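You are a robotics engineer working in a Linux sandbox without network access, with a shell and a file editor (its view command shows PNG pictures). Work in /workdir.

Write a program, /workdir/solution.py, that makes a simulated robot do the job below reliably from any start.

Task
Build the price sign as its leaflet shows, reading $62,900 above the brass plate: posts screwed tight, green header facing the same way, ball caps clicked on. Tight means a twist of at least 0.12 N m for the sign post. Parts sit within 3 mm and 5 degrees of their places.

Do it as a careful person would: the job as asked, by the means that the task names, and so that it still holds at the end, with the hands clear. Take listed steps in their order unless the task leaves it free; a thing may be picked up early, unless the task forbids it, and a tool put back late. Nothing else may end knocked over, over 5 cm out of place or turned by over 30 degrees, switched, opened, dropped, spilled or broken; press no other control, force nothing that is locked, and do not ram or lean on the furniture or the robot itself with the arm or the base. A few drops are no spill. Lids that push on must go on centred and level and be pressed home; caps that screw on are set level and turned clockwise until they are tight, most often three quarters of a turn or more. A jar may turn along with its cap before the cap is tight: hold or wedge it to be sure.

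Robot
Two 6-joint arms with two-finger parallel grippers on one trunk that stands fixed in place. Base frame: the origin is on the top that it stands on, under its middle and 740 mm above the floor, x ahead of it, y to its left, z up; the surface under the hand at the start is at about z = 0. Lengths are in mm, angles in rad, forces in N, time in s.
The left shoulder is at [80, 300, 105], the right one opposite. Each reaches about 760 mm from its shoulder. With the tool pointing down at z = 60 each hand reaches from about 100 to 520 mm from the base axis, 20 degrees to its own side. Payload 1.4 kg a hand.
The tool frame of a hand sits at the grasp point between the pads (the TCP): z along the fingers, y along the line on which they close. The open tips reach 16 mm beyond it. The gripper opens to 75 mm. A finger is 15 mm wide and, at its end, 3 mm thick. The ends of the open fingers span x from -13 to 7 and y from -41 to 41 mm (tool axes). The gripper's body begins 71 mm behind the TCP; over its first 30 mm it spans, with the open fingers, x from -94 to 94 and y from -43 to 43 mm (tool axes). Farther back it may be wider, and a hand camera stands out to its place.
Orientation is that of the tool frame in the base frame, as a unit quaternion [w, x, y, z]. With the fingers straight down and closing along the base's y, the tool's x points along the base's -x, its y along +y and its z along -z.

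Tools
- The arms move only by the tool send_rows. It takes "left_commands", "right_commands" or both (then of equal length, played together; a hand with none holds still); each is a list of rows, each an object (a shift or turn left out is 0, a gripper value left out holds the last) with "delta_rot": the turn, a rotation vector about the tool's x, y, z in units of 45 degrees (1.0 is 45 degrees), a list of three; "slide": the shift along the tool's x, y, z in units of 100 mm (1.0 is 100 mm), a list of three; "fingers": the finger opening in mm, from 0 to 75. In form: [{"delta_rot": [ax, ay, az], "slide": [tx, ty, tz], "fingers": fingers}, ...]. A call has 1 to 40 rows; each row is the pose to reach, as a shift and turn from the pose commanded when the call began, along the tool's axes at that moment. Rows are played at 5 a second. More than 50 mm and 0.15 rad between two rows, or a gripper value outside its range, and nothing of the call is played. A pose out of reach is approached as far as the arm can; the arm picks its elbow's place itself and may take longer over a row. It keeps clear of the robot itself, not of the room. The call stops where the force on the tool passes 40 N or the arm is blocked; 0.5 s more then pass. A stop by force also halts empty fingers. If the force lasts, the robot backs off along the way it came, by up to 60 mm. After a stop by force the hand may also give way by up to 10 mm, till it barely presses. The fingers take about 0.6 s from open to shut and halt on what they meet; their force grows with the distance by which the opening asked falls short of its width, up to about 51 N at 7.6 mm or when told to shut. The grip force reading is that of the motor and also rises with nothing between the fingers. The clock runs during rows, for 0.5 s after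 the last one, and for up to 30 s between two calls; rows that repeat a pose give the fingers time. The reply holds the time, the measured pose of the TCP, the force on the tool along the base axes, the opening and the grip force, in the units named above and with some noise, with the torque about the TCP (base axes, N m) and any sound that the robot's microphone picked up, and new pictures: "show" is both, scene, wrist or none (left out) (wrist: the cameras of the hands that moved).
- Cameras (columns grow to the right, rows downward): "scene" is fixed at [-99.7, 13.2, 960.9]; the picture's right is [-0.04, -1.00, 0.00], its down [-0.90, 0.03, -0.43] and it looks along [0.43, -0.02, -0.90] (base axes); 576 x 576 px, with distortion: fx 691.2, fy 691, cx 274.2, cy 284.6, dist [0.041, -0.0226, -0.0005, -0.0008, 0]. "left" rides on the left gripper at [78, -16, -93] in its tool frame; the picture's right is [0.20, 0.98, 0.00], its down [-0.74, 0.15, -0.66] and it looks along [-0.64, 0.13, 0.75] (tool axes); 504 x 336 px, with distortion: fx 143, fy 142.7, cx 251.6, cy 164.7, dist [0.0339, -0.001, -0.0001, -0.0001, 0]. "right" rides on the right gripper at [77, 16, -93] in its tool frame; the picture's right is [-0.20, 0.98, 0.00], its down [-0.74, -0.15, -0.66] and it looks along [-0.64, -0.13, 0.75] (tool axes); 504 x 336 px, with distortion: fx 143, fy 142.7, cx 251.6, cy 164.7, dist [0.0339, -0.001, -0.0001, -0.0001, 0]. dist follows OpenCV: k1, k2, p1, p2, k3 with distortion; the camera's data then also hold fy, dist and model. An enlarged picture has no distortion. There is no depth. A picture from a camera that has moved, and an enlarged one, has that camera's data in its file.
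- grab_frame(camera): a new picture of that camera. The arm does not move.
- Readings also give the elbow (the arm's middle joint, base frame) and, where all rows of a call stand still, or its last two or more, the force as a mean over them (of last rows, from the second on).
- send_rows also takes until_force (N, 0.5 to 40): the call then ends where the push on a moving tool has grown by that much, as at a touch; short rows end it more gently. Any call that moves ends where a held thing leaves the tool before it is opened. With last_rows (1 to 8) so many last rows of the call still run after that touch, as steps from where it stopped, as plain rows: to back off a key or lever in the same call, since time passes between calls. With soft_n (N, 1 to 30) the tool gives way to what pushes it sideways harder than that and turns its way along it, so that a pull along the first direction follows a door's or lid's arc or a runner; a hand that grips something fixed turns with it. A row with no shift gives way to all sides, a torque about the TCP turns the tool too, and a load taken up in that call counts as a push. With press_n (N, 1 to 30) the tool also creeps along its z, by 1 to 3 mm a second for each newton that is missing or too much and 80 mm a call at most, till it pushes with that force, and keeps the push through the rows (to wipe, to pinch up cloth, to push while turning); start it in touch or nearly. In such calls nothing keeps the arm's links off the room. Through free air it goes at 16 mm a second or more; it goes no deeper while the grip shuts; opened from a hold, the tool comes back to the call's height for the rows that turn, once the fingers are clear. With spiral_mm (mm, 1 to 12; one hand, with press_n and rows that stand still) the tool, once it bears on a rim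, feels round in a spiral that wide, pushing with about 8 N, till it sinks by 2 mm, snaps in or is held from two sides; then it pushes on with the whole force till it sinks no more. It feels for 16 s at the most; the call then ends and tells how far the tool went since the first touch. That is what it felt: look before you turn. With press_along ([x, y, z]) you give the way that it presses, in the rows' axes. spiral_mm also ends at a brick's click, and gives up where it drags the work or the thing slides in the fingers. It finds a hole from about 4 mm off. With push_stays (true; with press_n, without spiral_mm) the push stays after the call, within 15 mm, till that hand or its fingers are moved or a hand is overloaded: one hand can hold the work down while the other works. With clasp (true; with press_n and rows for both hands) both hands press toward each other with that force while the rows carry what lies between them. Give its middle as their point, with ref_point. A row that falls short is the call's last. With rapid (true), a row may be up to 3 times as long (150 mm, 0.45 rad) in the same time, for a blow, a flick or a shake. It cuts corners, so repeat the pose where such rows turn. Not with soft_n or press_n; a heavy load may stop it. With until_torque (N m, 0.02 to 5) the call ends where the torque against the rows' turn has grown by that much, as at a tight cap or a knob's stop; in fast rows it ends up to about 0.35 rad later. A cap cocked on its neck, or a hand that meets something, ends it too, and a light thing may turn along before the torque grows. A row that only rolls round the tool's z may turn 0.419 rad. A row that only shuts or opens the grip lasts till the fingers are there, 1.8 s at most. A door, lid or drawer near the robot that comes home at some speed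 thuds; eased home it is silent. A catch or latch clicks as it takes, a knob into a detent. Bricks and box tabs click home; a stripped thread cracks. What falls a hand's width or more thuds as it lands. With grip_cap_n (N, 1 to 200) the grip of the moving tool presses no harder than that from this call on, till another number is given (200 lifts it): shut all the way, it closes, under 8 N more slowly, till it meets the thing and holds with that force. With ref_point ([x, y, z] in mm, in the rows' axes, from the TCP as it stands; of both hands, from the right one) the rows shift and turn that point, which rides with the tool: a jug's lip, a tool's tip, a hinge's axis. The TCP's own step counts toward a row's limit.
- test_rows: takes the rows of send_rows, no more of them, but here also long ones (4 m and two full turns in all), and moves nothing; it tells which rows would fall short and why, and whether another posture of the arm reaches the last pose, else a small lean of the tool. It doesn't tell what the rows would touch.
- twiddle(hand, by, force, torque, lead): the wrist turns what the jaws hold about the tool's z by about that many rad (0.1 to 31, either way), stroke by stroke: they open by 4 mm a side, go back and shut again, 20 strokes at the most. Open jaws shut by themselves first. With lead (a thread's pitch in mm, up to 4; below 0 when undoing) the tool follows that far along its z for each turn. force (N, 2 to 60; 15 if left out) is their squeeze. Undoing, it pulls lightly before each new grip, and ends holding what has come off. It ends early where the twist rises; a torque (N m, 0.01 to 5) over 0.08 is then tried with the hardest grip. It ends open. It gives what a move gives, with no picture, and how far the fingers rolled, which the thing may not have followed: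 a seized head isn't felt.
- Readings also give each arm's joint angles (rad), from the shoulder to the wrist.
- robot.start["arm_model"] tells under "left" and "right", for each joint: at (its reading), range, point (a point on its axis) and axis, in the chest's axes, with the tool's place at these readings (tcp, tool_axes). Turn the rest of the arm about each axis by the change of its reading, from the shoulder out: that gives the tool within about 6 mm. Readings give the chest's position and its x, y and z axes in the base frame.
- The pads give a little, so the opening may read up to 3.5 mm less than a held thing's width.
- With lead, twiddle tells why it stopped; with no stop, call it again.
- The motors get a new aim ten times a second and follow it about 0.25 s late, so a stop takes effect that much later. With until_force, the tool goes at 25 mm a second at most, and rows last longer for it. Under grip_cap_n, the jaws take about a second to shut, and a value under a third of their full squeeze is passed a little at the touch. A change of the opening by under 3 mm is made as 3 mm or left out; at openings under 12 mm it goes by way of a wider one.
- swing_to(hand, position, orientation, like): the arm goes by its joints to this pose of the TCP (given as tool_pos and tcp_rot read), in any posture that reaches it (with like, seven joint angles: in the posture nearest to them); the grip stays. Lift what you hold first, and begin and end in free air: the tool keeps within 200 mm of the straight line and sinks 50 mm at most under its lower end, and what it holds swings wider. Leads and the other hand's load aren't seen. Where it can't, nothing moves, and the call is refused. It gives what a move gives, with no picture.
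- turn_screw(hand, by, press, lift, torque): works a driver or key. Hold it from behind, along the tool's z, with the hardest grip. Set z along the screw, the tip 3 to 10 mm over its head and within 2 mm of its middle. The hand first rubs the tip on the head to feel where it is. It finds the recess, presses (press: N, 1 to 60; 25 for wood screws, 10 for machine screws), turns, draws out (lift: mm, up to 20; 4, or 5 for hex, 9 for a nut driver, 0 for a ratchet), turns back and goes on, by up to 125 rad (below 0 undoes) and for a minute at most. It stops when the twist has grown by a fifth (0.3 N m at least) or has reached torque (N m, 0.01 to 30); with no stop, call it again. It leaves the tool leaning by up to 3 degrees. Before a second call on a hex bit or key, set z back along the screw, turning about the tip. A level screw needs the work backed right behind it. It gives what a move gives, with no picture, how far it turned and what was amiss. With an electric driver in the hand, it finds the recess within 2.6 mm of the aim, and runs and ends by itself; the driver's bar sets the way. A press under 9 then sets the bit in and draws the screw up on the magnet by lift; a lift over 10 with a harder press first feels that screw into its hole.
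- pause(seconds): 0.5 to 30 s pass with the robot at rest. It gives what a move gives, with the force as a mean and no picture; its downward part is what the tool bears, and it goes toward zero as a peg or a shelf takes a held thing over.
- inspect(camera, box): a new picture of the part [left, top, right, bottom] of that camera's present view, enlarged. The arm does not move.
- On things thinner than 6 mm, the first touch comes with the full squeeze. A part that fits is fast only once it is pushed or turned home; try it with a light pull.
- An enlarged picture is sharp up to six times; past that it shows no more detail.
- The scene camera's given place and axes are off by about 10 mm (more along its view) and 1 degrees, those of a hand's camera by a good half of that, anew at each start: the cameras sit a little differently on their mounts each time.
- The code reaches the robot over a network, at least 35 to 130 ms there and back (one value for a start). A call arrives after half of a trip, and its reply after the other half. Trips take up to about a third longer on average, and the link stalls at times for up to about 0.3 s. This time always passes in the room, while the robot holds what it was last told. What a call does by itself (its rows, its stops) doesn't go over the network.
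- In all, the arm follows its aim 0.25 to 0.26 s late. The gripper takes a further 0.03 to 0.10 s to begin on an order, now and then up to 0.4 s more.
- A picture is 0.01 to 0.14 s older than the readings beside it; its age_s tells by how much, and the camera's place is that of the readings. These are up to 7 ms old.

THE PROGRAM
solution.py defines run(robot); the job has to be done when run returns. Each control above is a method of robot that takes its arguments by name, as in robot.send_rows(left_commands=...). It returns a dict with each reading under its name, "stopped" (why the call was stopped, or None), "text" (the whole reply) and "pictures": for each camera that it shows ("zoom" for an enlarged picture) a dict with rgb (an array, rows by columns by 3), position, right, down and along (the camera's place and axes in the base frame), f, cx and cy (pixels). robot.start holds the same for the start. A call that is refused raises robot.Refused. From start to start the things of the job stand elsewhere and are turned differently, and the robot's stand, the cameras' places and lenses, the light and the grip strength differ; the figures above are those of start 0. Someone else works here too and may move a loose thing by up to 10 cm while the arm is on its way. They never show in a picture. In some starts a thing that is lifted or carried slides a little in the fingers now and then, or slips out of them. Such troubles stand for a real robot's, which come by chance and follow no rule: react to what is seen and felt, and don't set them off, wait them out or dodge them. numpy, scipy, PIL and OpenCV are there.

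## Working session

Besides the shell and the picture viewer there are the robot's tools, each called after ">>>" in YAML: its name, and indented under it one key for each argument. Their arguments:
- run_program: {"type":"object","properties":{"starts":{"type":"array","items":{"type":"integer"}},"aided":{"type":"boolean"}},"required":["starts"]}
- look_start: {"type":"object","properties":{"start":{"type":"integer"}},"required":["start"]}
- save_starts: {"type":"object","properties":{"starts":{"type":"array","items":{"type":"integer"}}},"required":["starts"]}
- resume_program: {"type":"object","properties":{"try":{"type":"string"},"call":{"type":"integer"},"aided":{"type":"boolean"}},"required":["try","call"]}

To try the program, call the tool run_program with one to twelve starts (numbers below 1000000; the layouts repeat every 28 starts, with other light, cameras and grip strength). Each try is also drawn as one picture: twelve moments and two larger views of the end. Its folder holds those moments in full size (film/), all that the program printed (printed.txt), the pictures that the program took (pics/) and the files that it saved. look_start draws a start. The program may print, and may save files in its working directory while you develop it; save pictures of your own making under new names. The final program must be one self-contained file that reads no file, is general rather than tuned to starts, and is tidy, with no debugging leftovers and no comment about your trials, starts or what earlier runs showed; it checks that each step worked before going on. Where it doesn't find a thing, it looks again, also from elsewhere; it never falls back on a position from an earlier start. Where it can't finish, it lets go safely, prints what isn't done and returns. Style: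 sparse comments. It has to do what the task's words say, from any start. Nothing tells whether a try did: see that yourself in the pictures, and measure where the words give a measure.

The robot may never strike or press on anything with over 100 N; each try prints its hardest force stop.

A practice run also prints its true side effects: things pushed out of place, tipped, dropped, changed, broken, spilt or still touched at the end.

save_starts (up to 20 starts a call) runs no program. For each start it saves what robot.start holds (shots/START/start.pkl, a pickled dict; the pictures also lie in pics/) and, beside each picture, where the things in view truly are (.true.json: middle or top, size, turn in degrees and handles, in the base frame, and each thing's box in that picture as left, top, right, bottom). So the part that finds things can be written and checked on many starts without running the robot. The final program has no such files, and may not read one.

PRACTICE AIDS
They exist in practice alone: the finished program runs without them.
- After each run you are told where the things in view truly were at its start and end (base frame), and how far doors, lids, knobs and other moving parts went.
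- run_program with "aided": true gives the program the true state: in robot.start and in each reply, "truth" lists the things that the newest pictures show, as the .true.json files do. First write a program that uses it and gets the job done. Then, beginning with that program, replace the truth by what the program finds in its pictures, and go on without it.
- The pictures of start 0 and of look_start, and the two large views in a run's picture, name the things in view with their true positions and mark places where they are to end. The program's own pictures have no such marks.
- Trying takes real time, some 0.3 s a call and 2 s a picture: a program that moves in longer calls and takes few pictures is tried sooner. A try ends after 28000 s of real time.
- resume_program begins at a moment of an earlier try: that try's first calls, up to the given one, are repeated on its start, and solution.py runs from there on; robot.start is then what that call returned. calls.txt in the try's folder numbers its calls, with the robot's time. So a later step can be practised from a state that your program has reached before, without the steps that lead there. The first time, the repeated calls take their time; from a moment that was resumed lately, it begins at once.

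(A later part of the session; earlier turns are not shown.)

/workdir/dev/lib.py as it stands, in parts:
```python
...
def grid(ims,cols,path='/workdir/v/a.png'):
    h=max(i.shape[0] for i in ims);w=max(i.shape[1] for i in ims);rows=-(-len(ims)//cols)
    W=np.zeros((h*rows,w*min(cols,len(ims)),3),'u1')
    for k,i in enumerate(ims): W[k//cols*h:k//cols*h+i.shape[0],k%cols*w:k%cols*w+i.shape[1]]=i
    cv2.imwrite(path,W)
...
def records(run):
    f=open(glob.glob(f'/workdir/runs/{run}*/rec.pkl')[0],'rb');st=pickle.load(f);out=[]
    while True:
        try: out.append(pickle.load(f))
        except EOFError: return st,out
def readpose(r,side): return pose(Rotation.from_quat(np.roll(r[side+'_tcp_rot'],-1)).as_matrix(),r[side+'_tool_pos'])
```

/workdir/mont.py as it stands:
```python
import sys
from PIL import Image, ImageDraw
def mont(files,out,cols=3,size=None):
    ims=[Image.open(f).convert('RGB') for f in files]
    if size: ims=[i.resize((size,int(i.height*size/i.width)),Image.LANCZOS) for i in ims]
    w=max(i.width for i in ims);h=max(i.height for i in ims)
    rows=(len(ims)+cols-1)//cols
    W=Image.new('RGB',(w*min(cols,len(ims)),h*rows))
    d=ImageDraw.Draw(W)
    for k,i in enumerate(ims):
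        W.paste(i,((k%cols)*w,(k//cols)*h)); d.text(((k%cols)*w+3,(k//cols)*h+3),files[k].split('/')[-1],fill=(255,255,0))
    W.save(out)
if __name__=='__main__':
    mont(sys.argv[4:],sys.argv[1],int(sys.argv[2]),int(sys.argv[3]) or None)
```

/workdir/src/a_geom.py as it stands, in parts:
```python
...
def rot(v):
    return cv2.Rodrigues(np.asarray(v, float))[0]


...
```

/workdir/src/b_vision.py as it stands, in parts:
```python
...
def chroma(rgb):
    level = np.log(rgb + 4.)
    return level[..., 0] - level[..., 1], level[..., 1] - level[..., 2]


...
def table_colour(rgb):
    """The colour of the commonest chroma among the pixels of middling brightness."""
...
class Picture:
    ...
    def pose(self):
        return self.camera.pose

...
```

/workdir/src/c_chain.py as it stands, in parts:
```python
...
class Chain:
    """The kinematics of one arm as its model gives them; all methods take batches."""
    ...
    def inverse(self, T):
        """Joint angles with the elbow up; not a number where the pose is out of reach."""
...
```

```bash
cd /workdir; cat dev/t27.py dev/lib.py dev/tr.py dev/fake.py dev/q6.py lg.sh; ls runs/016_start10 | head -20; cat runs/016_start10/calls.txt | head -10
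```

```text
exec(open('/workdir/dev/lib.py').read())
import matplotlib; matplotlib.use('Agg'); import matplotlib.pyplot as plt
def series(run,side):
    s,R=records(run);ch=Chain(s,side);out=[];prev=s;C=readpose(s,side);seg=0
    for n,k,r in R:
        if n!='send_rows' or not isinstance(r,dict): continue
        rows=k.get(side+'_commands')
        if rows:
            Ds=[pose(rot(np.array(x['delta_rot'])*np.pi/4),np.array(x['slide'])*100) for x in rows]
            path=ch.inverse(np.array([C]+[C@D for D in Ds]));C=C@Ds[-1]
            q=ch.inverse(readpose(r,side))
            bad=bool(r['stopped']) or 'press_n' in k or 'out of reach' in r['text']
            if bad: C=readpose(r,side);seg+=1
            out.append(dict(path=path,q=q,bad=bad,seg=seg,k=k))
    return ch,out
if __name__=='__main__':
    fig,ax=plt.subplots(2,6,figsize=(14,5))
    for a,(run,side) in zip(ax,(('016_start5','right'),('016_start10','left'))):
        ch,o=series(run,side)
        d=np.array([np.r_[b['path'][-1]-b['path'][0],b['q']-p['q']] for p,b in zip(o,o[1:]) if not b['bad'] and not p['bad']])
        for j in range(6):
            m=np.abs(d[:,j])<0.04;a[j].plot(d[m,j]*1e3,(d[m,6+j]-d[m,j])*1e3,'.',ms=3);a[j].grid();a[j].set_ylim(-15,15)
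    plt.tight_layout();plt.savefig('/workdir/v/a.png',dpi=80)
import pickle,json,sys,glob,time
for f in sorted(glob.glob('/workdir/src/[a-y]_*.py')): exec(compile(open(f).read(),f,'exec'))
np.set_printoptions(precision=2,suppress=True,linewidth=170)
VERBOSE=False
def log(*a):
    if VERBOSE: print(*a)
def snap(*a,**k): pass
def draw(pic,things,scale=1,gamma=.7):
    im=(255*(np.clip(pic.rgb,0,255)/255)**gamma).astype('u1')[...,::-1].copy()
    im=cv2.resize(im,None,fx=scale,fy=scale,interpolation=cv2.INTER_CUBIC)
    C=inv(pic.pose)
    for t in things:
        T=C@t.pose
        for m,p,_,o in t.shape.contours(inv(T)[:3,3],1.5):
            q=apply(T,p);q=q[q[:,2]>5]
            u=((pic.project(q)+.5)*scale-.5).round().astype(int)
            u=u[(u>=0).all(1)&(u[:,0]<im.shape[1])&(u[:,1]<im.shape[0])];im[u[:,1],u[:,0]]=(255,255,0)
    return im
def grid(ims,cols,path='/workdir/v/a.png'):
    h=max(i.shape[0] for i in ims);w=max(i.shape[1] for i in ims);rows=-(-len(ims)//cols)
    W=np.zeros((h*rows,w*min(cols,len(ims)),3),'u1')
    for k,i in enumerate(ims): W[k//cols*h:k//cols*h+i.shape[0],k%cols*w:k%cols*w+i.shape[1]]=i
    cv2.imwrite(path,W)
def truth(s):
    out=[]
    for c in ('scene','left','right'):
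        for t in json.load(open(f'/workdir/shots/{s}/pics/000_{c}.true.json'))['things']:
            if not any(t['name']==o['name'] and t['centre']==o['centre'] for o in out): out.append(t)
    return out
def records(run):
    f=open(glob.glob(f'/workdir/runs/{run}*/rec.pkl')[0],'rb');st=pickle.load(f);out=[]
    while True:
        try: out.append(pickle.load(f))
        except EOFError: return st,out
def readpose(r,side): return pose(Rotation.from_quat(np.roll(r[side+'_tcp_rot'],-1)).as_matrix(),r[side+'_tool_pos'])
exec(open('/workdir/dev/lib.py').read())
run=sys.argv[1];s,R=records(run);a,b=int(sys.argv[2]),int(sys.argv[3]);name=sys.argv[4]
pl=[t for t in s['truth'] if t['name']=='sign plinth'][0]
for i,(n,k,r) in enumerate(R[:b]):
    if not isinstance(r,dict) or not r.get('pictures'): continue
    tr=r.get('truth') or []
    for t in tr:
        if t['name']=='sign plinth': pl=t
    if i+1<a: continue
    P=flat(*pl['centre'][:2],pl['yaw']*DEG)
    out=[(apply(inv(P),t['centre']).round(1).tolist(),t['size'],round(t['yaw']-pl['yaw']),t['tilt'],t['foot_top_z']) for t in tr if name in t['name'] and abs(apply(inv(P),t['centre'])[1])<30]
    if out: print(i+1,pl['centre'][:2],pl['yaw'],*out[-1:])
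exec(open('/workdir/dev/lib.py').read())
import traceback
class Fake:
    class Refused(Exception): pass
    def __init__(s,n):
        s.start=pickle.load(open(f'/workdir/shots/{n}/start.pkl','rb'));s.r={k:v for k,v in s.start.items() if k.startswith(('left_','right_'))}
        s.T={a:readpose(s.start,a) for a in('left','right')};s.ch={a:Chain(s.start,a) for a in s.T};s.t=0;s.hard=0;s.width=0
    def test_rows(s,**k): return {'text':'ok'}
    def send_rows(s,**k):
        a='left' if 'left_commands' in k else 'right';rows=k[a+'_commands'];assert 1<=len(rows)<=40,len(rows)
        P=np.eye(4)
        for r in rows:
            D=pose(rot(np.array(r['delta_rot'])*np.pi/4),np.array(r['slide'])*100)
            v=rotvec(inv(P)@D);pure=norm(D[:3,3])<1e-9 and norm(v[:2])<1e-9
            assert norm(D[:3,3]-P[:3,3])<50 and norm(v)<(0.419 if pure else 0.15),(D,P,v);P=D
            q=s.ch[a].inverse(s.T[a]@D);assert s.ch[a].margin(q)>-0.01,('limit',q)
        s.T[a]=s.T[a]@D;s.t+=len(rows)/5+.6;st=None
        if 'fingers' in r: s.r[a+'_finger_gap']=max(r['fingers'],s.width)if r['fingers']==0 else r['fingers']
        if k.get('until_torque',0)>.15:
            s.hard+=1
            if s.hard%5==0: st='torque'
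        s.r[a+'_tool_pos']=s.T[a][:3,3];s.r[a+'_tcp_rot']=np.roll(Rotation.from_matrix(s.T[a][:3,:3]).as_quat(),1);s.r[a+'_joint angles']=np.insert(q,2,0)
        return dict(s.r,stopped=st,text='',pictures={},clock=s.t,heard='snap' if k.get('press_n')==30 or k.get('until_force')==6 and s.t%2<1 else '')
def place(b,n):
    tr=truth(n);g=lambda nm:[t for t in tr if t['name']==nm]
    F=lambda t:flat(*t['centre'][:2],t['yaw']*DEG)
    b.plinth.attach(b.belief,F(g('sign plinth')[0]),0);b.header.attach(b.belief,F(g('sign header')[0]),0)
    d=g('dollar tile')[0];b.rack.attach(b.belief,F(d)@shift(26),0)
    for t,o in zip(b.posts,g('sign post')): t.attach(b.belief,F(o),0)
    for t,o in zip(b.caps,g('ball cap')):
        T=turn(Z,CAPYAW(o))@CAP.rests[0][0];T=shift(*(np.r_[o['centre'][:2],0]-apply(T,CAP.shape.centre)*[1,1,0]))@T;t.attach(b.belief,T,0)
    h=g('sign header')[0];yaw=h['yaw']*DEG;yaw=yaw if np.sin(yaw)<0 else yaw+np.pi
    b.leaflet.attach(b.belief,flat(*h['centre'][:2],yaw)@shift(100,85),0)
    for t,c in zip(b.tiles,'095$2036'): t.sign=None;t.true=c
    assert all(t.located for t in b.things),[t.name for t in b.things if not t.located]
def simulate(n,seed=0):
    global CAPYAW
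    rng=np.random.default_rng(n+100*seed);CAPYAW=lambda o:rng.uniform(0,6.3) if seed else (o['yaw']+180)*DEG
    R=Fake(n);J=Job(R);b=J.bench;place(b,n);ev=[]
    b.shoot=lambda c,r=None:c.lens;b.zoom=lambda c,*a,**k:c.lens;b.observe=lambda *a,**k:{};b.search=b.forget_moved=lambda p:None
    b.read_tile=lambda p,t:setattr(t,'sign',t.true)
    truey=b.plinth.pose[:3,1].copy()
    if b.plinth.pose[1,0]>0: b.plinth.redefine(turn(Z,np.pi))
    b.shows_plate=lambda p:b.plinth.pose[:3,1]@truey>0
    pick=J.surround
    def p2(t,arm,k,h): R.width=t.kind.grasps[k].width;ev.append(f'{t.name[0]}{arm.name[0].upper()}{k}') if t.parent is not b.plinth else 0;pick(t,arm,k,h)
    J.surround=p2
    t0=time.time()
    try: J.build()
    except Exception as e: print(n,'EXC',repr(e)[:200],traceback.format_exc().split('\n')[-5:-3] if not isinstance(e,Trouble) else '')
    print(n,' '.join(ev),'sim',round(R.t),'cpu',round(time.time()-t0),flush=True)
    return J
if __name__=='__main__':
    for n in eval(sys.argv[1]): simulate(n,int(sys.argv[2]) if len(sys.argv)>2 else 0)
def run(robot):
    side = SIDE
    st = {"r": robot.start}
    def P():
        r = st["r"]; return pose(Rotation.from_quat(np.roll(r[side + "_tcp_rot"], -1)).as_matrix(), r[side + "_tool_pos"])
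    def send(shifts, **k):
        R = P()[:3, :3]
        if "press_n" in k: k["press_along"] = (-R[2]).tolist()
        st["r"] = robot.send_rows(**{side + "_commands": [{"slide": (R.T @ np.array(s, float) / 100).tolist()} for s in shifts]}, **k)
        return st["r"]
    def spiral(w, f=10):
        t, p = st["r"]["clock"], P()[:3, 3]
        r = send([0 * Z] * 5, press_n=f, spiral_mm=w)
        return r["clock"] - t, P()[:3, 3] - p, (r["stopped"] or "")[28:50]
    top = P()[2, 3]
    for w in (8, 12, 6, 10):
        res = spiral(w); print("first", w, res)
        if P()[2, 3] < top - 3: break
    hole = P()[:3, 3].copy()
    for w in (6, 9, 12):
        out = []
        for k in range(8):
            off = rot(Z * (k * 135 + w * 7) * DEG) @ X * (2 if k % 2 else 3.5)
            send([Z * (top + 6 - P()[2, 3]) * t for t in (.3, .6, 1, 1)])
            for _ in range(2):
                d = np.r_[(hole + off)[:2], top + 4] - P()[:3, 3]
                send([d, d])
            send([-Z * s for s in (2.5, 5, 7.5, 10)], until_force=6)
            got = (P()[:3, 3] - hole)[:2]
            if P()[2, 3] < top - 3:
                out.append(f"{got.round(1)} direct"); continue
            t, d, why = spiral(w)
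            ok = P()[2, 3] < top - 3
            out.append(f"{got.round(1)} {'OK' if ok else 'no'} {t:.0f}s {d.round(1)}")
            if ok: hole = P()[:3, 3].copy()
        print(w, *out, sep="\n   ")
#!/bin/bash
# lg.sh run from-pattern nlines
f=$(ls -d /workdir/runs/$1*|head -1)/log.txt
sed -E "s/(right|left) joints allow[^]]*\]//g; s/; the commanded pose (now lies|is now)[^0-9]*//; s/stopped in row ([0-9]+) \((left|right) hand\): /STOP\1 /; s/the force on the tool changed by as much as was asked/force/; s/'press_along': \[[^]]*\]//" $f | grep -vE "^   #[0-9]+ send_rows *$|  route|  snap" | awk -v pat="$2" -v k=${4:-1} '$0~pat{c++} c>=k' | head -${3:-60} | cut -c1-220
calls.txt
film
film.png
log.txt
pics
printed.txt
rec.pkl
s000.jpg
s001.jpg
s002.jpg
s003.jpg
s004.jpg
s005.jpg
s006.jpg
s007.jpg
s008.jpg
s009.jpg
s010.jpg
s011.jpg
s012.jpg
1 0.2 s inspect
2 4.4 s send_rows
3 4.5 s inspect
4 9.1 s send_rows
5 9.2 s grab_frame
6 9.6 s inspect
7 10.0 s inspect
8 10.3 s inspect
9 10.4 s inspect
10 10.8 s inspect
```

```bash
cd /workdir; cat > dev/t28.py <<'E'
exec(open('/workdir/dev/lib.py').read())
import re,collections
c=collections.Counter();ex={}
for run in ['016_start10','016_start5','016_start24','016_start1']:
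    s,R=records(run)
    for n,k,r in R:
        if not isinstance(r,dict): continue
        for l in r['text'].split('\n'):
            if l.startswith(('left_','right_','clock','chest')): continue
            key=re.sub(r'[-\d.]+','#',l).replace('left','S').replace('right','S')[:230];c[key]+=1;ex[key]=l
for k,v in c.most_common(30): print(v,ex[k][:420])
print([k for k in r.keys()])
E
python3 dev/t28.py
```

```text
1605 right joints allow a turn about the tool's z of: [2.094, -2.094]
756 3.02 times; it has an f, cx and cy of its own
132 every row is in reach
72 stopped in row 7 (right hand): the force on the tool changed by as much as was asked; the commanded pose now lies on the row's line, as far along as the tool got
41 the right tool went since the first touch: [0.0, 0.6, -2.4]
20 right hand out of reach, approached as far as the arm can: row 2 (row 2: the arm would meet the robot's body; short by 0.0 mm and 0.07 rad)
19 taken
11 right hand out of reach, approached as far as the arm can: row 2 (row 2: joint 4, 6 at its end (1 is at the shoulder); short by 0.0 mm and 0.07 rad)
9 stopped in row 5 (right hand): it sank and bears again, or is held from two sides; the commanded pose is now the measured one
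5 stopped in row 7 (right hand): the torque grew by the amount asked; the commanded pose is now the measured one
4 left hand would fall short: row 20 (row 20: joint 6 at its end (1 is at the shoulder); short by 4.0 mm and 2.304 rad; another posture of the arm reaches the last pose)
4 heard: snap
3 left hand would fall short: row 17, 18, 19, 20 (row 17: joint 4 at its end (1 is at the shoulder); short by 21.0 mm and 3.124 rad; another posture of the arm reaches the last pose)
1 right hand out of reach, approached as far as the arm can: row 2 (row 2: joint 6 at its end (1 is at the shoulder); short by 0.0 mm and 0.07 rad)
['stopped', 'text', 'clock', 'left_tool_pos', 'left_tcp_rot', 'left_wrist_force', 'left_moment', 'left_finger_gap', 'left_grip_force', 'left_joint angles', 'left_elbow', 'right_tool_pos', 'right_tcp_rot', 'right_wrist_force', 'right_moment', 'right_finger_gap', 'right_grip_force', 'right_joint angles', 'right_elbow', "right joints allow a turn about the tool's z of", 'chest position', 'chest axes', 'truth', 'pictures']
```

```bash
cd /workdir; cat > dev/t27.py <<'E'
exec(open('/workdir/dev/lib.py').read())
def series(run,side):
    s,R=records(run);ch=Chain(s,side);out=[];prev=s;C=readpose(s,side);seg=0
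    for i,(n,k,r) in enumerate(R):
        if n!='send_rows' or not isinstance(r,dict): continue
        rows=k.get(side+'_commands')
        if rows:
            Ds=[pose(rot(np.array(x['delta_rot'])*np.pi/4),np.array(x['slide'])*100) for x in rows]
            path=ch.inverse(np.array([C]+[C@D for D in Ds]));C=C@Ds[-1]
            q=ch.inverse(readpose(r,side))
            bad=bool(r['stopped']) or 'press_n' in k or 'out of reach' in r['text']
            if bad: C=readpose(r,side);seg+=1
            out.append(dict(path=path,q=q,bad=bad,seg=seg,k=k,i=i+1,r=r,C=C,T=readpose(r,side),ja=np.array(r[side+'_joint angles'])[Chain.JOINTS]))
    return ch,out
def scatter(panels,cols,lim,path='/workdir/v/a.png',S=260):
    ims=[]
    for x,y,title in panels:
        im=np.full((S,S,3),255,'u1');cv2.line(im,(S//2,0),(S//2,S),(200,200,200));cv2.line(im,(0,S//2),(S,S//2),(200,200,200))
        for a,b in zip(x,y):
            if np.isfinite(a+b): cv2.circle(im,(int(S/2+a/lim[0]*S/2),int(S/2-b/lim[1]*S/2)),1,(200,0,0),-1)
        cv2.putText(im,title,(3,14),0,.45,(0,0,200),1);cv2.rectangle(im,(0,0),(S-1,S-1),(0,0,0));ims.append(im)
    grid(ims,cols,path)
if __name__=='__main__':
    P=[]
    for run,side in (('016_start5','right'),('016_start10','left'),('016_start10','right')):
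        ch,o=series(run,side)
        d=np.array([np.r_[b['path'][-1]-b['path'][0],b['q']-p['q']] for p,b in zip(o,o[1:]) if not b['bad'] and not p['bad']])
        for j in range(6):
            m=np.abs(d[:,j])<0.04;P.append((d[m,j]*1e3,(d[m,6+j]-d[m,j])*1e3,f'{run[4:]} {side} j{j}'))
    scatter(P,6,(40,15))
E
python3 dev/t27.py
```

```text
(no output)
```

View /workdir/v/a.png

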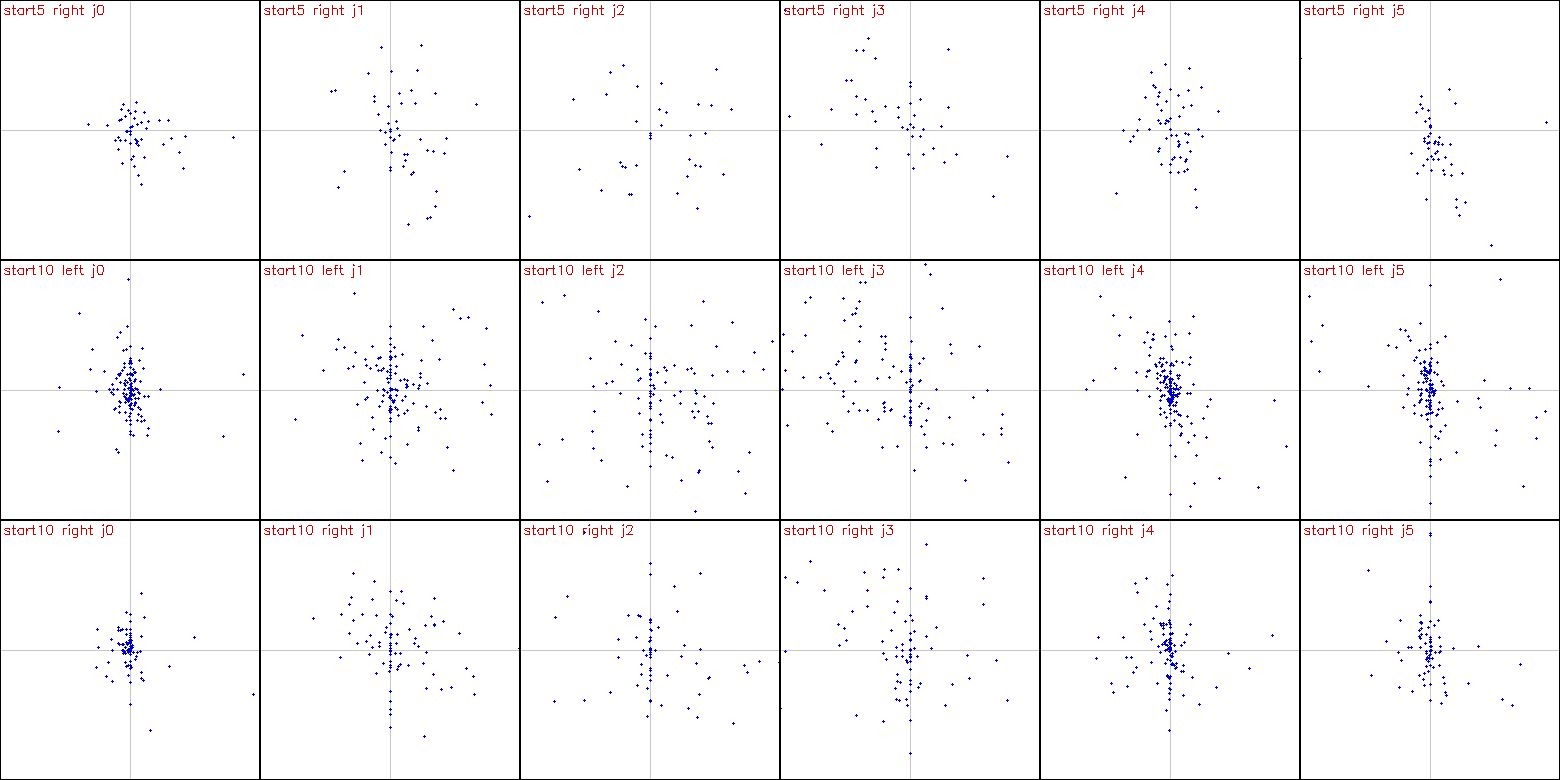

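```bash
cd /workdir; cat > dev/t28.py <<'E'
exec(open('/workdir/dev/t27.py').read().split("if __name__")[0])
np.set_printoptions(precision=1)
ch,o=series(sys.argv[1],sys.argv[2])
a,b=int(sys.argv[3]),int(sys.argv[4])
for p,x in zip(o,o[1:]):
    if a<=x['i']<=b:
        k={u:v for u,v in x['k'].items() if 'comm' not in u and u not in('press_along','show')}
        print(x['i'],len(x['path'])-1,'cmd',(x['path'][-1]-x['path'][0])*1e3,'lag',(x['q']-x['path'][-1])*1e3 if not x['bad'] else 'BAD','tcp',(x['T']-x['C'])[:3,3],np.array(x['r'][sys.argv[2]+'_wrist_force']),k or '')
print(x['r'][sys.argv[2]+'_tcp_rot'],x['r'][sys.argv[2]+'_tool_pos'],x['r'][sys.argv[2]+'_joint angles'])
E
python3 dev/t28.py 016_start5 right 1 110
```

```text
17 20 cmd [ 1032.3   299.5  -167.3   135.2  -207.3 -1005.4] lag [  4.6  -6.5   8.9 -10.7   7.5   7.1] tcp [ 0.3  0.3 -0. ] [-1.8  0.  -2. ] 
18 19 cmd [ 902.8  332.3  -37.    82.4 -189.7 -882.6] lag [-0.4 -0.2 -1.1 -6.4 -0.6  2.2] tcp [1.3 1.1 0.5] [0.6 0.7 0.6] 
21 14 cmd [ 225.5 -301.3  237.6 -258.2  397.1 1487.4] lag [-0.1  6.8 -3.7  4.6 -2.2 -6.3] tcp [ 0.1  0.2 -1.1] [ 0.6  1.8 -0.1] 
22 14 cmd [ 179.2 -131.9  474.2 -498.1  322.8 1163.3] lag [ 1.6 -5.5  0.2  5.5 -3.3 -6.2] tcp [-1.4 -0.8  0.9] [ 0.1 -0.8  0.9] 
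24 13 cmd [-1094.2   -84.9  -474.3   464.4  -156.3  -347.6] lag [ -5.3  -5.7  18.6 -17.2  -4.2  -0.6] tcp [ 0.5 -0.9 -3. ] [-1.9  0.5 -2.5] 
25 13 cmd [-1258.7  -107.9   -65.4    62.4  -175.7  -414.2] lag [-7.1  1.2 -0.4  3.4 -6.1 -4.2] tcp [-1.2  0.1 -0.6] [-0.7  1.4 -1.5] 
32 22 cmd [2118.4 -157.4  835.6 -815.1  542.4  670.5] lag [-0.5 -6.6 -4.8 14.  -3.5 -5.6] tcp [-1.2 -1.1  1.4] [ 0.7 -0.6  1. ] 
35 21 cmd [-2126.9   147.4  -787.1   787.3  -548.6  -654.1] lag [ 0.7 -3.1 10.3 -6.3  1.3  3. ] tcp [ 0.1  0.2 -2. ] [ 0.4 -0.3  2.1] 
64 16 cmd [ 929.4  333.1 -220.1  219.5 -130.1 -635.9] lag [ 2.2 -1.3 -2.  -4.5  1.9  2.9] tcp [1.2 0.1 1.2] [ 0.8 -1.   1. ] 
65 15 cmd [ 715.4  201.1  255.1 -196.5 -108.1 -489.7] lag [-5.9  4.5  2.4 -3.3  1.4 -0.6] tcp [ 1.  -1.9 -2. ] [-1.4  0.4 -1.6] 
66 1 cmd [  5.7  13.5 -21.8   9.7   2.8  -2.4] lag [-4.9  2.  -2.1 -2.8 -0.3  1.9] tcp [ 1.7 -1.  -0. ] [-1.1 -0.5  0.4] 
68 5 cmd [   4.5   12.6  125.3 -142.2    5.6    4.3] lag [-2.9 -8.1  2.9  1.7 -0.8 -2.8] tcp [-0.4 -1.2  1.7] [0.5 0.5 1.1] {'until_force': 15}
70 1 cmd [ 0.7  9.8 -5.6 -2.4  4.9  6.3] lag [-2.5  1.7 -4.6  2.  -1.2 -4.5] tcp [ 1.2 -0.3  0.6] [-2.8 -1.3 -0.7] 
71 3 cmd [0. 0. 0. 0. 0. 0.] lag [-4.1  0.8 -5.   7.5 -6.1 -4.9] tcp [-0.  -0.5  0.9] [0.8 0.3 0.2] {'grip_cap_n': 200}
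72 4 cmd [ -0.6 -14.1 -95.3 112.8  -3.4  -0.8] lag [-1.8 -4.  10.  -8.7 -1.8 -6.4] tcp [-0.1 -0.5 -1.3] [-0.1 -0.3 -1.6] 
73 3 cmd [ 32.  -82.4  86.7 -10.7   2.7  36. ] lag [-2.7  1.4  2.2 -0.4 -3.7 -5.5] tcp [-0.1 -0.4 -1. ] [2.3 0.4 0.9] 
74 21 cmd [ 644.1  366.3 -498.2    7.3  125.4  655.7] lag [ 1.3 -6.8 10.8 -2.5  4.6  0.6] tcp [-0.7 -1.8 -0.2] [1.  1.8 1.1] 
75 1 cmd [ -6.9  -6.8  -6.4   0.1 -10.   -1.6] lag [ 1.8 -0.3  3.3  0.5  4.5 -0.8] tcp [-0.4 -0.8 -0.8] [-0.9 -2.1 -0.7] 
76 3 cmd [-51.7  46.6 -71.1  30.  -12.1 -49.9] lag [ 1.9  1.2 -1.1 -2.6  3.2  3.6] tcp [ 0.1  0.9 -0.2] [-2.7 -3.2 -2.5] 
78 2 cmd [  2.5   6.5  20.4 -10.5   7.7   9.1] lag [ 0.1 -3.9  5.9 -1.6 -3.7 -6.2] tcp [-0.8 -0.5  0. ] [-0.3  0.8 -0.1] 
80 2 cmd [  1.6   2.2  14.  -16.5   5.6   8. ] lag [ 2.2 -3.8  1.8  2.2  0.9 -3.2] tcp [-1.  -0.4  1. ] [-1.3 -1.3 -0.3] 
82 8 cmd [  1.2   2.2  68.1 -70.7  -0.8   1.9] lag BAD tcp [0. 0. 0.] [-1.2 -2.5 -1.2] {'until_force': 6}
83 5 cmd [0. 0. 0. 0. 0. 0.] lag BAD tcp [0. 0. 0.] [0.3 3.1 9.3] {'press_n': 10, 'spiral_mm': 4}
84 2 cmd [  0.   -0.3 -43.7  44.    0.    0. ] lag [ 1.2  5.7 10.2 -1.5 12.5 -2.9] tcp [ 0.4 -2.6 -5.1] [0.7 1.2 0.7] 
86 2 cmd [ 12.    7.2 -13.4   4.2   9.6   0.3] lag [ 2.4  0.8 14.2 -1.5 17.4 -7.6] tcp [ 0.4 -3.6 -4.3] [-0.8 -0.8 -2. ] 
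88 2 cmd [  1.9  -0.4  15.7 -17.9  -5.7   2.9] lag [ 5.6  1.5 10.   4.2 24.  -8.4] tcp [ 0.  -3.8 -3.6] [ 0.3 -0.1  1.8] 
90 8 cmd [ -1.    2.4  66.2 -71.7  -5.1   2.4] lag BAD tcp [0. 0. 0.] [-1.7 -2.4 -1.1] {'until_force': 6}
91 5 cmd [0. 0. 0. 0. 0. 0.] lag BAD tcp [0. 0. 0.] [0.5 3.  7.9] {'press_n': 10, 'spiral_mm': 4}
92 2 cmd [  0.   -0.3 -42.9  43.2   0.    0. ] lag [ -2.5   3.6   9.5 -10.1  19.1  -9.7] tcp [ 4.2 -2.1 -3.9] [-1.1 -3.2 -1.8] 
94 2 cmd [17.1  4.7 -8.3  0.8 14.9 19. ] lag [ -3.2   0.1  17.  -10.9  21.2 -23.1] tcp [ 4.5 -3.8 -4.5] [0.2 1.1 0.8] 
96 2 cmd [  4.4  -0.6  14.7 -16.6  -6.3   8.1] lag [ -6.4   2.8   7.9  -1.7  21.3 -32. ] tcp [ 6.  -4.6 -3.4] [ 0.3 -0.5  0.5] 
98 8 cmd [  3.6   1.3  67.6 -71.3  -2.8   9.7] lag BAD tcp [0. 0. 0.] [-2.3 -3.5 -0.9] {'until_force': 6}
99 5 cmd [0. 0. 0. 0. 0. 0.] lag BAD tcp [0. 0. 0.] [-1.4 -2.   8.8] {'press_n': 10, 'spiral_mm': 4}
100 2 cmd [  0.   -0.9 -44.6  45.5   0.    0. ] lag [ 2.4  7.2 12.5 -2.3 10.1 -0.3] tcp [-0.7 -2.5 -6.4] [-2.1 -2.6 -2.5] 
102 3 cmd [   0.5   14.1 -150.5  144.9    4.9   -1.2] lag [ -1.   -1.6  26.6 -10.4   6.4  -8.4] tcp [ 0.  -3.4 -6.4] [-1.5 -4.  -2.2] 
103 16 cmd [-1345.5  -366.   -197.9    88.5  -454.7   395.9] lag [ 17.    8.9 -22.1  10.9  30.2 -16.2] tcp [1.5 0.8 0.3] [-0.3  0.3 -4. ] 
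104 15 cmd [-913.6 -491.4  724.9 -182.9  577.6   87.3] lag [ 15.4   6.  -32.9  13.4   6.3  -3.2] tcp [ 3.2 -0.   8.1] [-0.8  1.7 -1.9] 
[0.293, 0.55, 0.757, -0.197] [152.2, -555.9, 264.7] [-1.232, -0.365, 0.0, 1.669, 1.117, 1.564, 0.028]
```

```bash
cd /workdir; grep -nE "STEP|TROUBLE|small|large|slid|SIGNS" runs/016_start5/log.txt | cut -c1-150 | head -70; echo; grep -nE "small|large" runs/016_start16/log.txt | head -12
```

```text
9:large leaflet 32968 0.57 [507. -27.  -0.] -93
10:large plinth 11033 0.92 [268.   7.   0.] 87
13:large rack 5160 0.56 [355.  20.   0.] 88
16:large header 2325 0.41 [442.  40.  -0.] 92
20:small post 13563 0.87 [222. 245.   0.] [0. 0. 1.]
23:small cap 11579 0.89 [54. 98. 10.] [ 0.31 -0.95  0.09]
26:small cap 10433 0.84 [158.  -8.  10.] [-0.91  0.41  0.09]
29:small post 8067 0.6 [ 390. -245.    0.] [0. 0. 1.]
32:small post -3987 -0.24 [433. 560.  10.] [-0.11 -0.99  0.  ]
33:small post 187 0.01 [367. 562.  10.] [ 0.98 -0.21  0.  ]
103:SIGNS ['0', '9', '5', '$', '2', '0', '3', '6']
104:STEP tile 1 0
178:STEP tile 2 0
297:TROUBLE the tile would not go into its place
298:STEP tile 2 1
306:slid plinth [2.1 0.6 0. ]
309:slid rack [ 0.5 -2.2  0. ]
314:slid header [ 1.3 -0.8  0. ]
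323:small post 8028 0.6 [ 393. -253.    0.] [0. 0. 1.]
326:small post -3841 -0.23 [423. 553.  10.] [-0. -1.  0.]
327:small post 852 0.05 [424. 541.   0.] [0. 0. 1.]
328:small post 0 0.0 [461. 559.  10.] [-1.   0.1  0. ]
462:STEP tile 3 0
582:TROUBLE the tile would not go into its place
583:STEP tile 3 1
591:slid plinth [0.8 1.4 0. ]
594:slid rack [-0.9 -1.4  0. ]
599:slid header [ 1.3 -0.8  0. ]
610:small post 8036 0.6 [ 393. -253.    0.] [0. 0. 1.]
613:small post -3905 -0.23 [423. 553.  10.] [-0. -1.  0.]
614:small post 856 0.05 [424. 542.   0.] [0. 0. 1.]
615:small post 0 0.0 [457. 555.  10.] [-1.   0.1  0. ]
765:STEP tile 4 0
844:STEP tile 5 0
975:STEP tile 6 0
1057:STEP left post 0
1166:TROUBLE the post would not go into its place
1167:STEP left post 1
1173:slid plinth [ 1.3 -0.8  0. ]
1176:slid rack [-0.4 -3.7  0. ]
1182:slid header [0. 0. 0.]
1189:small post 8073 0.6 [ 394. -253.    0.] [0. 0. 1.]
1192:small post -3673 -0.22 [423. 555.  10.] [-0. -1.  0.]
1193:small post 855 0.05 [424. 541.   0.] [0. 0. 1.]
1360:TROUBLE the post would not go into its place
1361:STEP left post 2
1367:slid plinth [2.1 0.6 0. ]
1370:slid rack [ 0.5 -2.2  0. ]
1373:slid header [0. 0. 0.]
1380:small post 8082 0.6 [ 394. -253.    0.] [0. 0. 1.]
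1383:small post -3738 -0.22 [426. 554.  10.] [-0.05 -1.    0.  ]
1384:small post 859 0.05 [424. 542.   0.] [0. 0. 1.]
1385:small post 0 0.0 [459. 570.  10.] [-1.  -0.1  0. ]
1551:TROUBLE the post would not go into its place
1552:STEP left post 3
1560:slid plinth [2.1 0.6 0. ]
1563:slid rack [ 0.5 -2.2  0. ]
1566:slid header [0. 0. 0.]
1573:small post 8105 0.6 [ 394. -253.    0.] [0. 0. 1.]
1576:small post -3785 -0.22 [423. 554.  10.] [-0. -1.  0.]
1577:small post 866 0.05 [424. 542.   0.] [0. 0. 1.]
1578:small post 0 0.0 [469. 559.  10.] [-1.    0.05  0.  ]
1858:STEP right post 0
1859:TROUBLE the part was not found
1860:STEP right post 1
1866:slid plinth [ 2.6 -1.5  0. ]
1869:slid rack [ 0.5 -2.2  0. ]
1874:slid header [0. 0. 0.]
1881:small post 8096 0.6 [ 394. -253.    0.] [0. 0. 1.]
1884:small post -3749 -0.22 [422. 555.  10.] [-0. -1.  0.]

9:large leaflet 28512 0.6 [ 539. -102.    0.] -91
10:large plinth 10444 0.93 [158.  22.   0.] 76
13:large rack 4330 0.52 [ 299. -105.    0.] 89
16:large header 3677 0.74 [ 433. -127.    0.] 92
21:small post 11930 0.88 [ 404. -359.    0.] [0. 0. 1.]
24:small cap 9216 0.78 [455. 201.  10.] [0.91 0.41 0.09]
27:small cap 8780 0.87 [ 206. -290.   10.] [-0.96  0.26  0.09]
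30:small cap 4716 0.52 [312. 225.   0.] [0. 0. 1.]
142:small cap 4724 0.52 [324. 220.   0.] [0. 0. 1.]
143:small post 437 0.02 [514. 437.  10.] [-0.62 -0.78  0.  ]
166:small cap 4708 0.51 [325. 220.   0.] [0. 0. 1.]
167:small post 435 0.02 [514. 437.  10.] [-0.62 -0.78  0.  ]
```

```bash
cd /workdir; cat > dev/t28.py <<'E'
exec(open('/workdir/dev/lib.py').read())
s,R=records('016_start24');n=0
for i,(nm,k,r) in enumerate(R):
    if nm=='send_rows' and ('until_torque' in k or 'out of reach' in r['text']):
        a='left' if 'left_commands' in k else 'right'
        print(i+1,a,round(k[a+'_commands'][-1]['delta_rot'][2]*.785,2),r[a+'_joint angles'][6],[r.get(x+" joints allow a turn about the tool's z of") for x in('left','right')],r['text'][r['text'].find('out of reach'):][50:130] if 'out of reach' in r['text'] else '');n+=1
        if n>14:break
print([k for k in s if 'allow' in k])
E
python3 dev/t28.py
```

```text
350 right 0.2 -0.421 [None, [2.793, -1.745]] 
366 right 0.5 0.475 [None, [1.571, -0.698]] 
368 right 1.7 1.974 [None, [0.0, -2.269]] 
374 right 0.5 2.002 [None, [0.0, -4.712]] w 2 (row 2: the arm would meet the robot's body; short by 0.0 mm and 0.07 rad)
r
376 right 0.0 2.0 [None, [0.0, -4.712]] 
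382 right 0.5 2.014 [None, [0.0, -4.712]] w 2 (row 2: joint 4, 6 at its end (1 is at the shoulder); short by 0.0 mm and 0.
384 right 0.0 2.019 [None, [0.0, -4.712]] 
390 right 0.5 2.025 [None, [0.0, -4.712]] w 2 (row 2: joint 4, 6 at its end (1 is at the shoulder); short by 0.0 mm and 0.
392 right 0.0 2.032 [None, [0.0, -4.712]] 
398 right 0.5 2.049 [None, [0.0, -4.712]] w 2 (row 2: joint 4, 6 at its end (1 is at the shoulder); short by 0.0 mm and 0.
400 right 0.0 2.049 [None, [0.0, -4.712]] 
406 right 0.5 2.049 [None, [0.0, -4.712]] w 2 (row 2: joint 4, 6 at its end (1 is at the shoulder); short by 1.0 mm and 0.
408 right 0.0 2.04 [None, [0.0, -4.712]] 
412 right -0.0 2.046 [None, [0.0, -4.538]] w 1 (row 1: the arm would meet the robot's body; short by 3.0 mm and 0.0 rad)
ri
434 right 0.5 0.464 [None, [1.571, -2.967]] 
[]
```

```bash
cd /workdir; sed -n 29,33p runs/016_start5/log.txt | cut -c1-120; sed -n 30,33p runs/016_start16/log.txt | cut -c1-120; python3 mont.py v/a.png 4 380 runs/016_start5/s006.jpg runs/016_start5/s008.jpg runs/016_start16/s008.jpg runs/016_start16/s009.jpg
```

```text
small post 8067 0.6 [ 390. -245.    0.] [0. 0. 1.]
  saw {'post': 0.32}
  snap 8 scene
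small post -3987 -0.24 [433. 560.  10.] [-0.11 -0.99  0.  ]
small post 187 0.01 [367. 562.  10.] [ 0.98 -0.21  0.  ]
small cap 4716 0.52 [312. 225.   0.] [0. 0. 1.]
  snap 8 scene
plate 0.0
   #14 test_rows left hand would fall short: row 17, 18, 19, 20 (row 17: joint 4 at its end (1 is at the shoulder); shor
```

View /workdir/v/a.png

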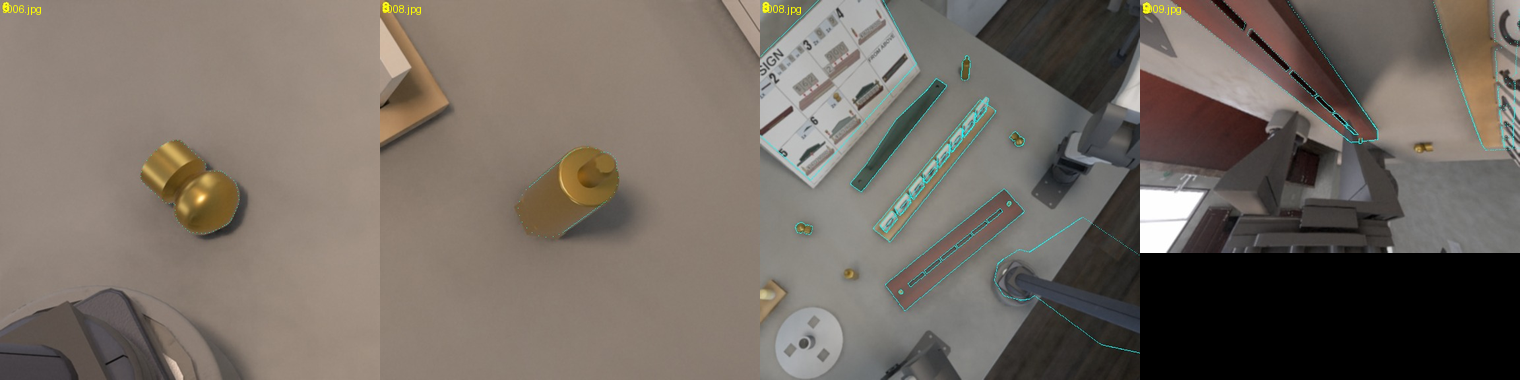

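```bash
cd /workdir; cat > dev/t28.py <<'E'
exec(open('/workdir/dev/lib.py').read())
ims=[]
for run,idx in (('016_start5',None),('016_start16',None),('016_start10',None),('016_start20',None)):
    s,R=records(run);tab=table_colour(s['pictures']['scene']['rgb'])
    Z_=[(i,r) for i,(n,k,r) in enumerate(R[:14]) if n=='inspect' and k['camera']=='scene' and k['box'][2]-k['box'][0]<110]
    i,r=Z_[-1]
    rgb=cv2.GaussianBlur(r['pictures']['zoom']['rgb'].astype('f4'),(0,0),.7)[140:440,140:440]
    u,v=(a-b for a,b in zip(chroma(rgb),chroma(tab)))
    ims.append(np.vstack([rgb[...,::-1].astype('u1'),cv2.applyColorMap((np.clip(v/.8,0,1)*255).astype('u1'),cv2.COLORMAP_JET)]))
    print(run,i,tab,np.percentile(v[v>.1],[10,30,50,70,90]).round(2),np.percentile(u[v>.15],[10,50,90]).round(2))
grid(ims,4)
E
python3 dev/t28.py
```

```text
016_start5 13 [117.79 101.92  90.01] [0.24 0.29 0.31 0.33 0.4 ] [0.08 0.18 0.22]
016_start16 12 [100.   98.6  94.8] [0.11 0.14 0.18 0.23 0.26] [0.05 0.09 0.12]
016_start10 12 [120.18 106.6   90.51] [0.11 0.15 0.19 0.27 0.34] [0.08 0.11 0.74]
016_start20 12 [111.01 101.36  90.62] [0.1  0.12 0.14 0.16 0.22] [0.54 0.75 1.03]
```

View /workdir/v/a.png

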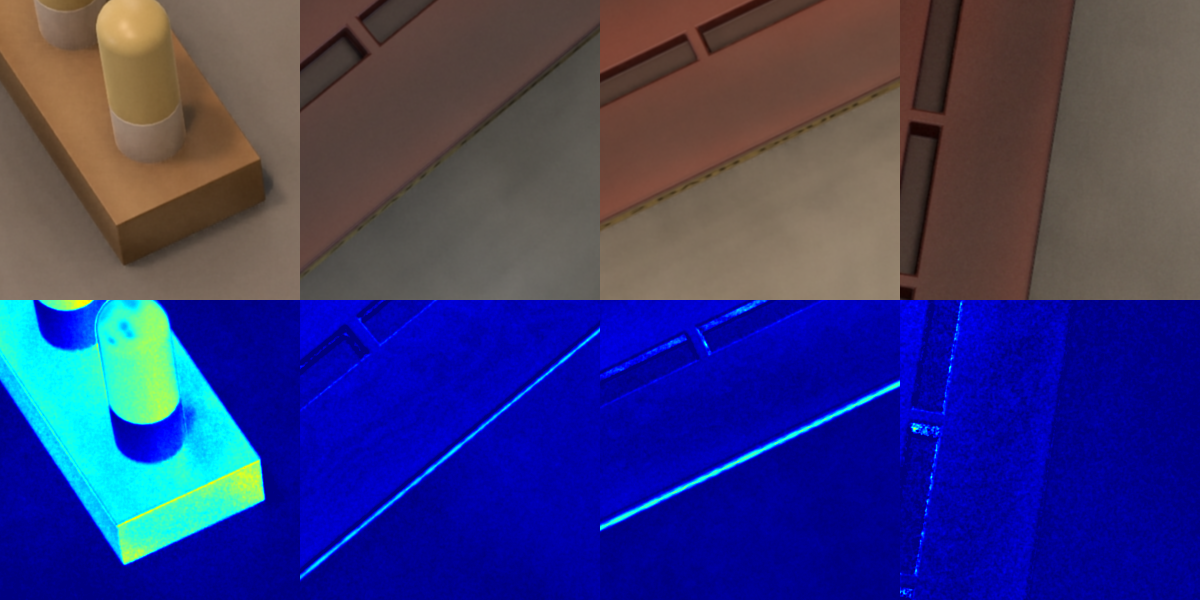

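```bash
cd /workdir; cat > dev/t28.py <<'E'
exec(open('/workdir/dev/lib.py').read())
ims=[]
for run,idx in (('016_start5',8),('016_start5',11),('016_start16',8),('016_start16',11)):
    s,R=records(run);tab=table_colour(s['pictures']['scene']['rgb'])
    r=R[idx][2]
    rgb=cv2.GaussianBlur(r['pictures']['zoom']['rgb'].astype('f4'),(0,0),.7)[140:440,140:440]
    u,v=(a-b for a,b in zip(chroma(rgb),chroma(tab)))
    ims.append(np.vstack([rgb[...,::-1].astype('u1'),cv2.applyColorMap((np.clip(v/.8,0,1)*255).astype('u1'),cv2.COLORMAP_JET)]))
    print(run,tab,np.percentile(v[v>.1],[10,30,50,70,90]).round(2),np.percentile(u[v>.15],[10,50,90]).round(2))
grid(ims,4)
E
python3 dev/t28.py
```

```text
016_start5 [117.79 101.92  90.01] [0.4  0.68 0.79 0.85 0.93] [0.16 0.23 0.28]
016_start5 [117.79 101.92  90.01] [0.27 0.44 0.56 0.84 0.92] [0.13 0.19 0.26]
016_start16 [100.   98.6  94.8] [0.39 0.73 0.85 0.91 0.99] [0.14 0.23 0.26]
016_start16 [100.   98.6  94.8] [0.24 0.35 0.58 0.87 0.93] [0.12 0.19 0.27]
```

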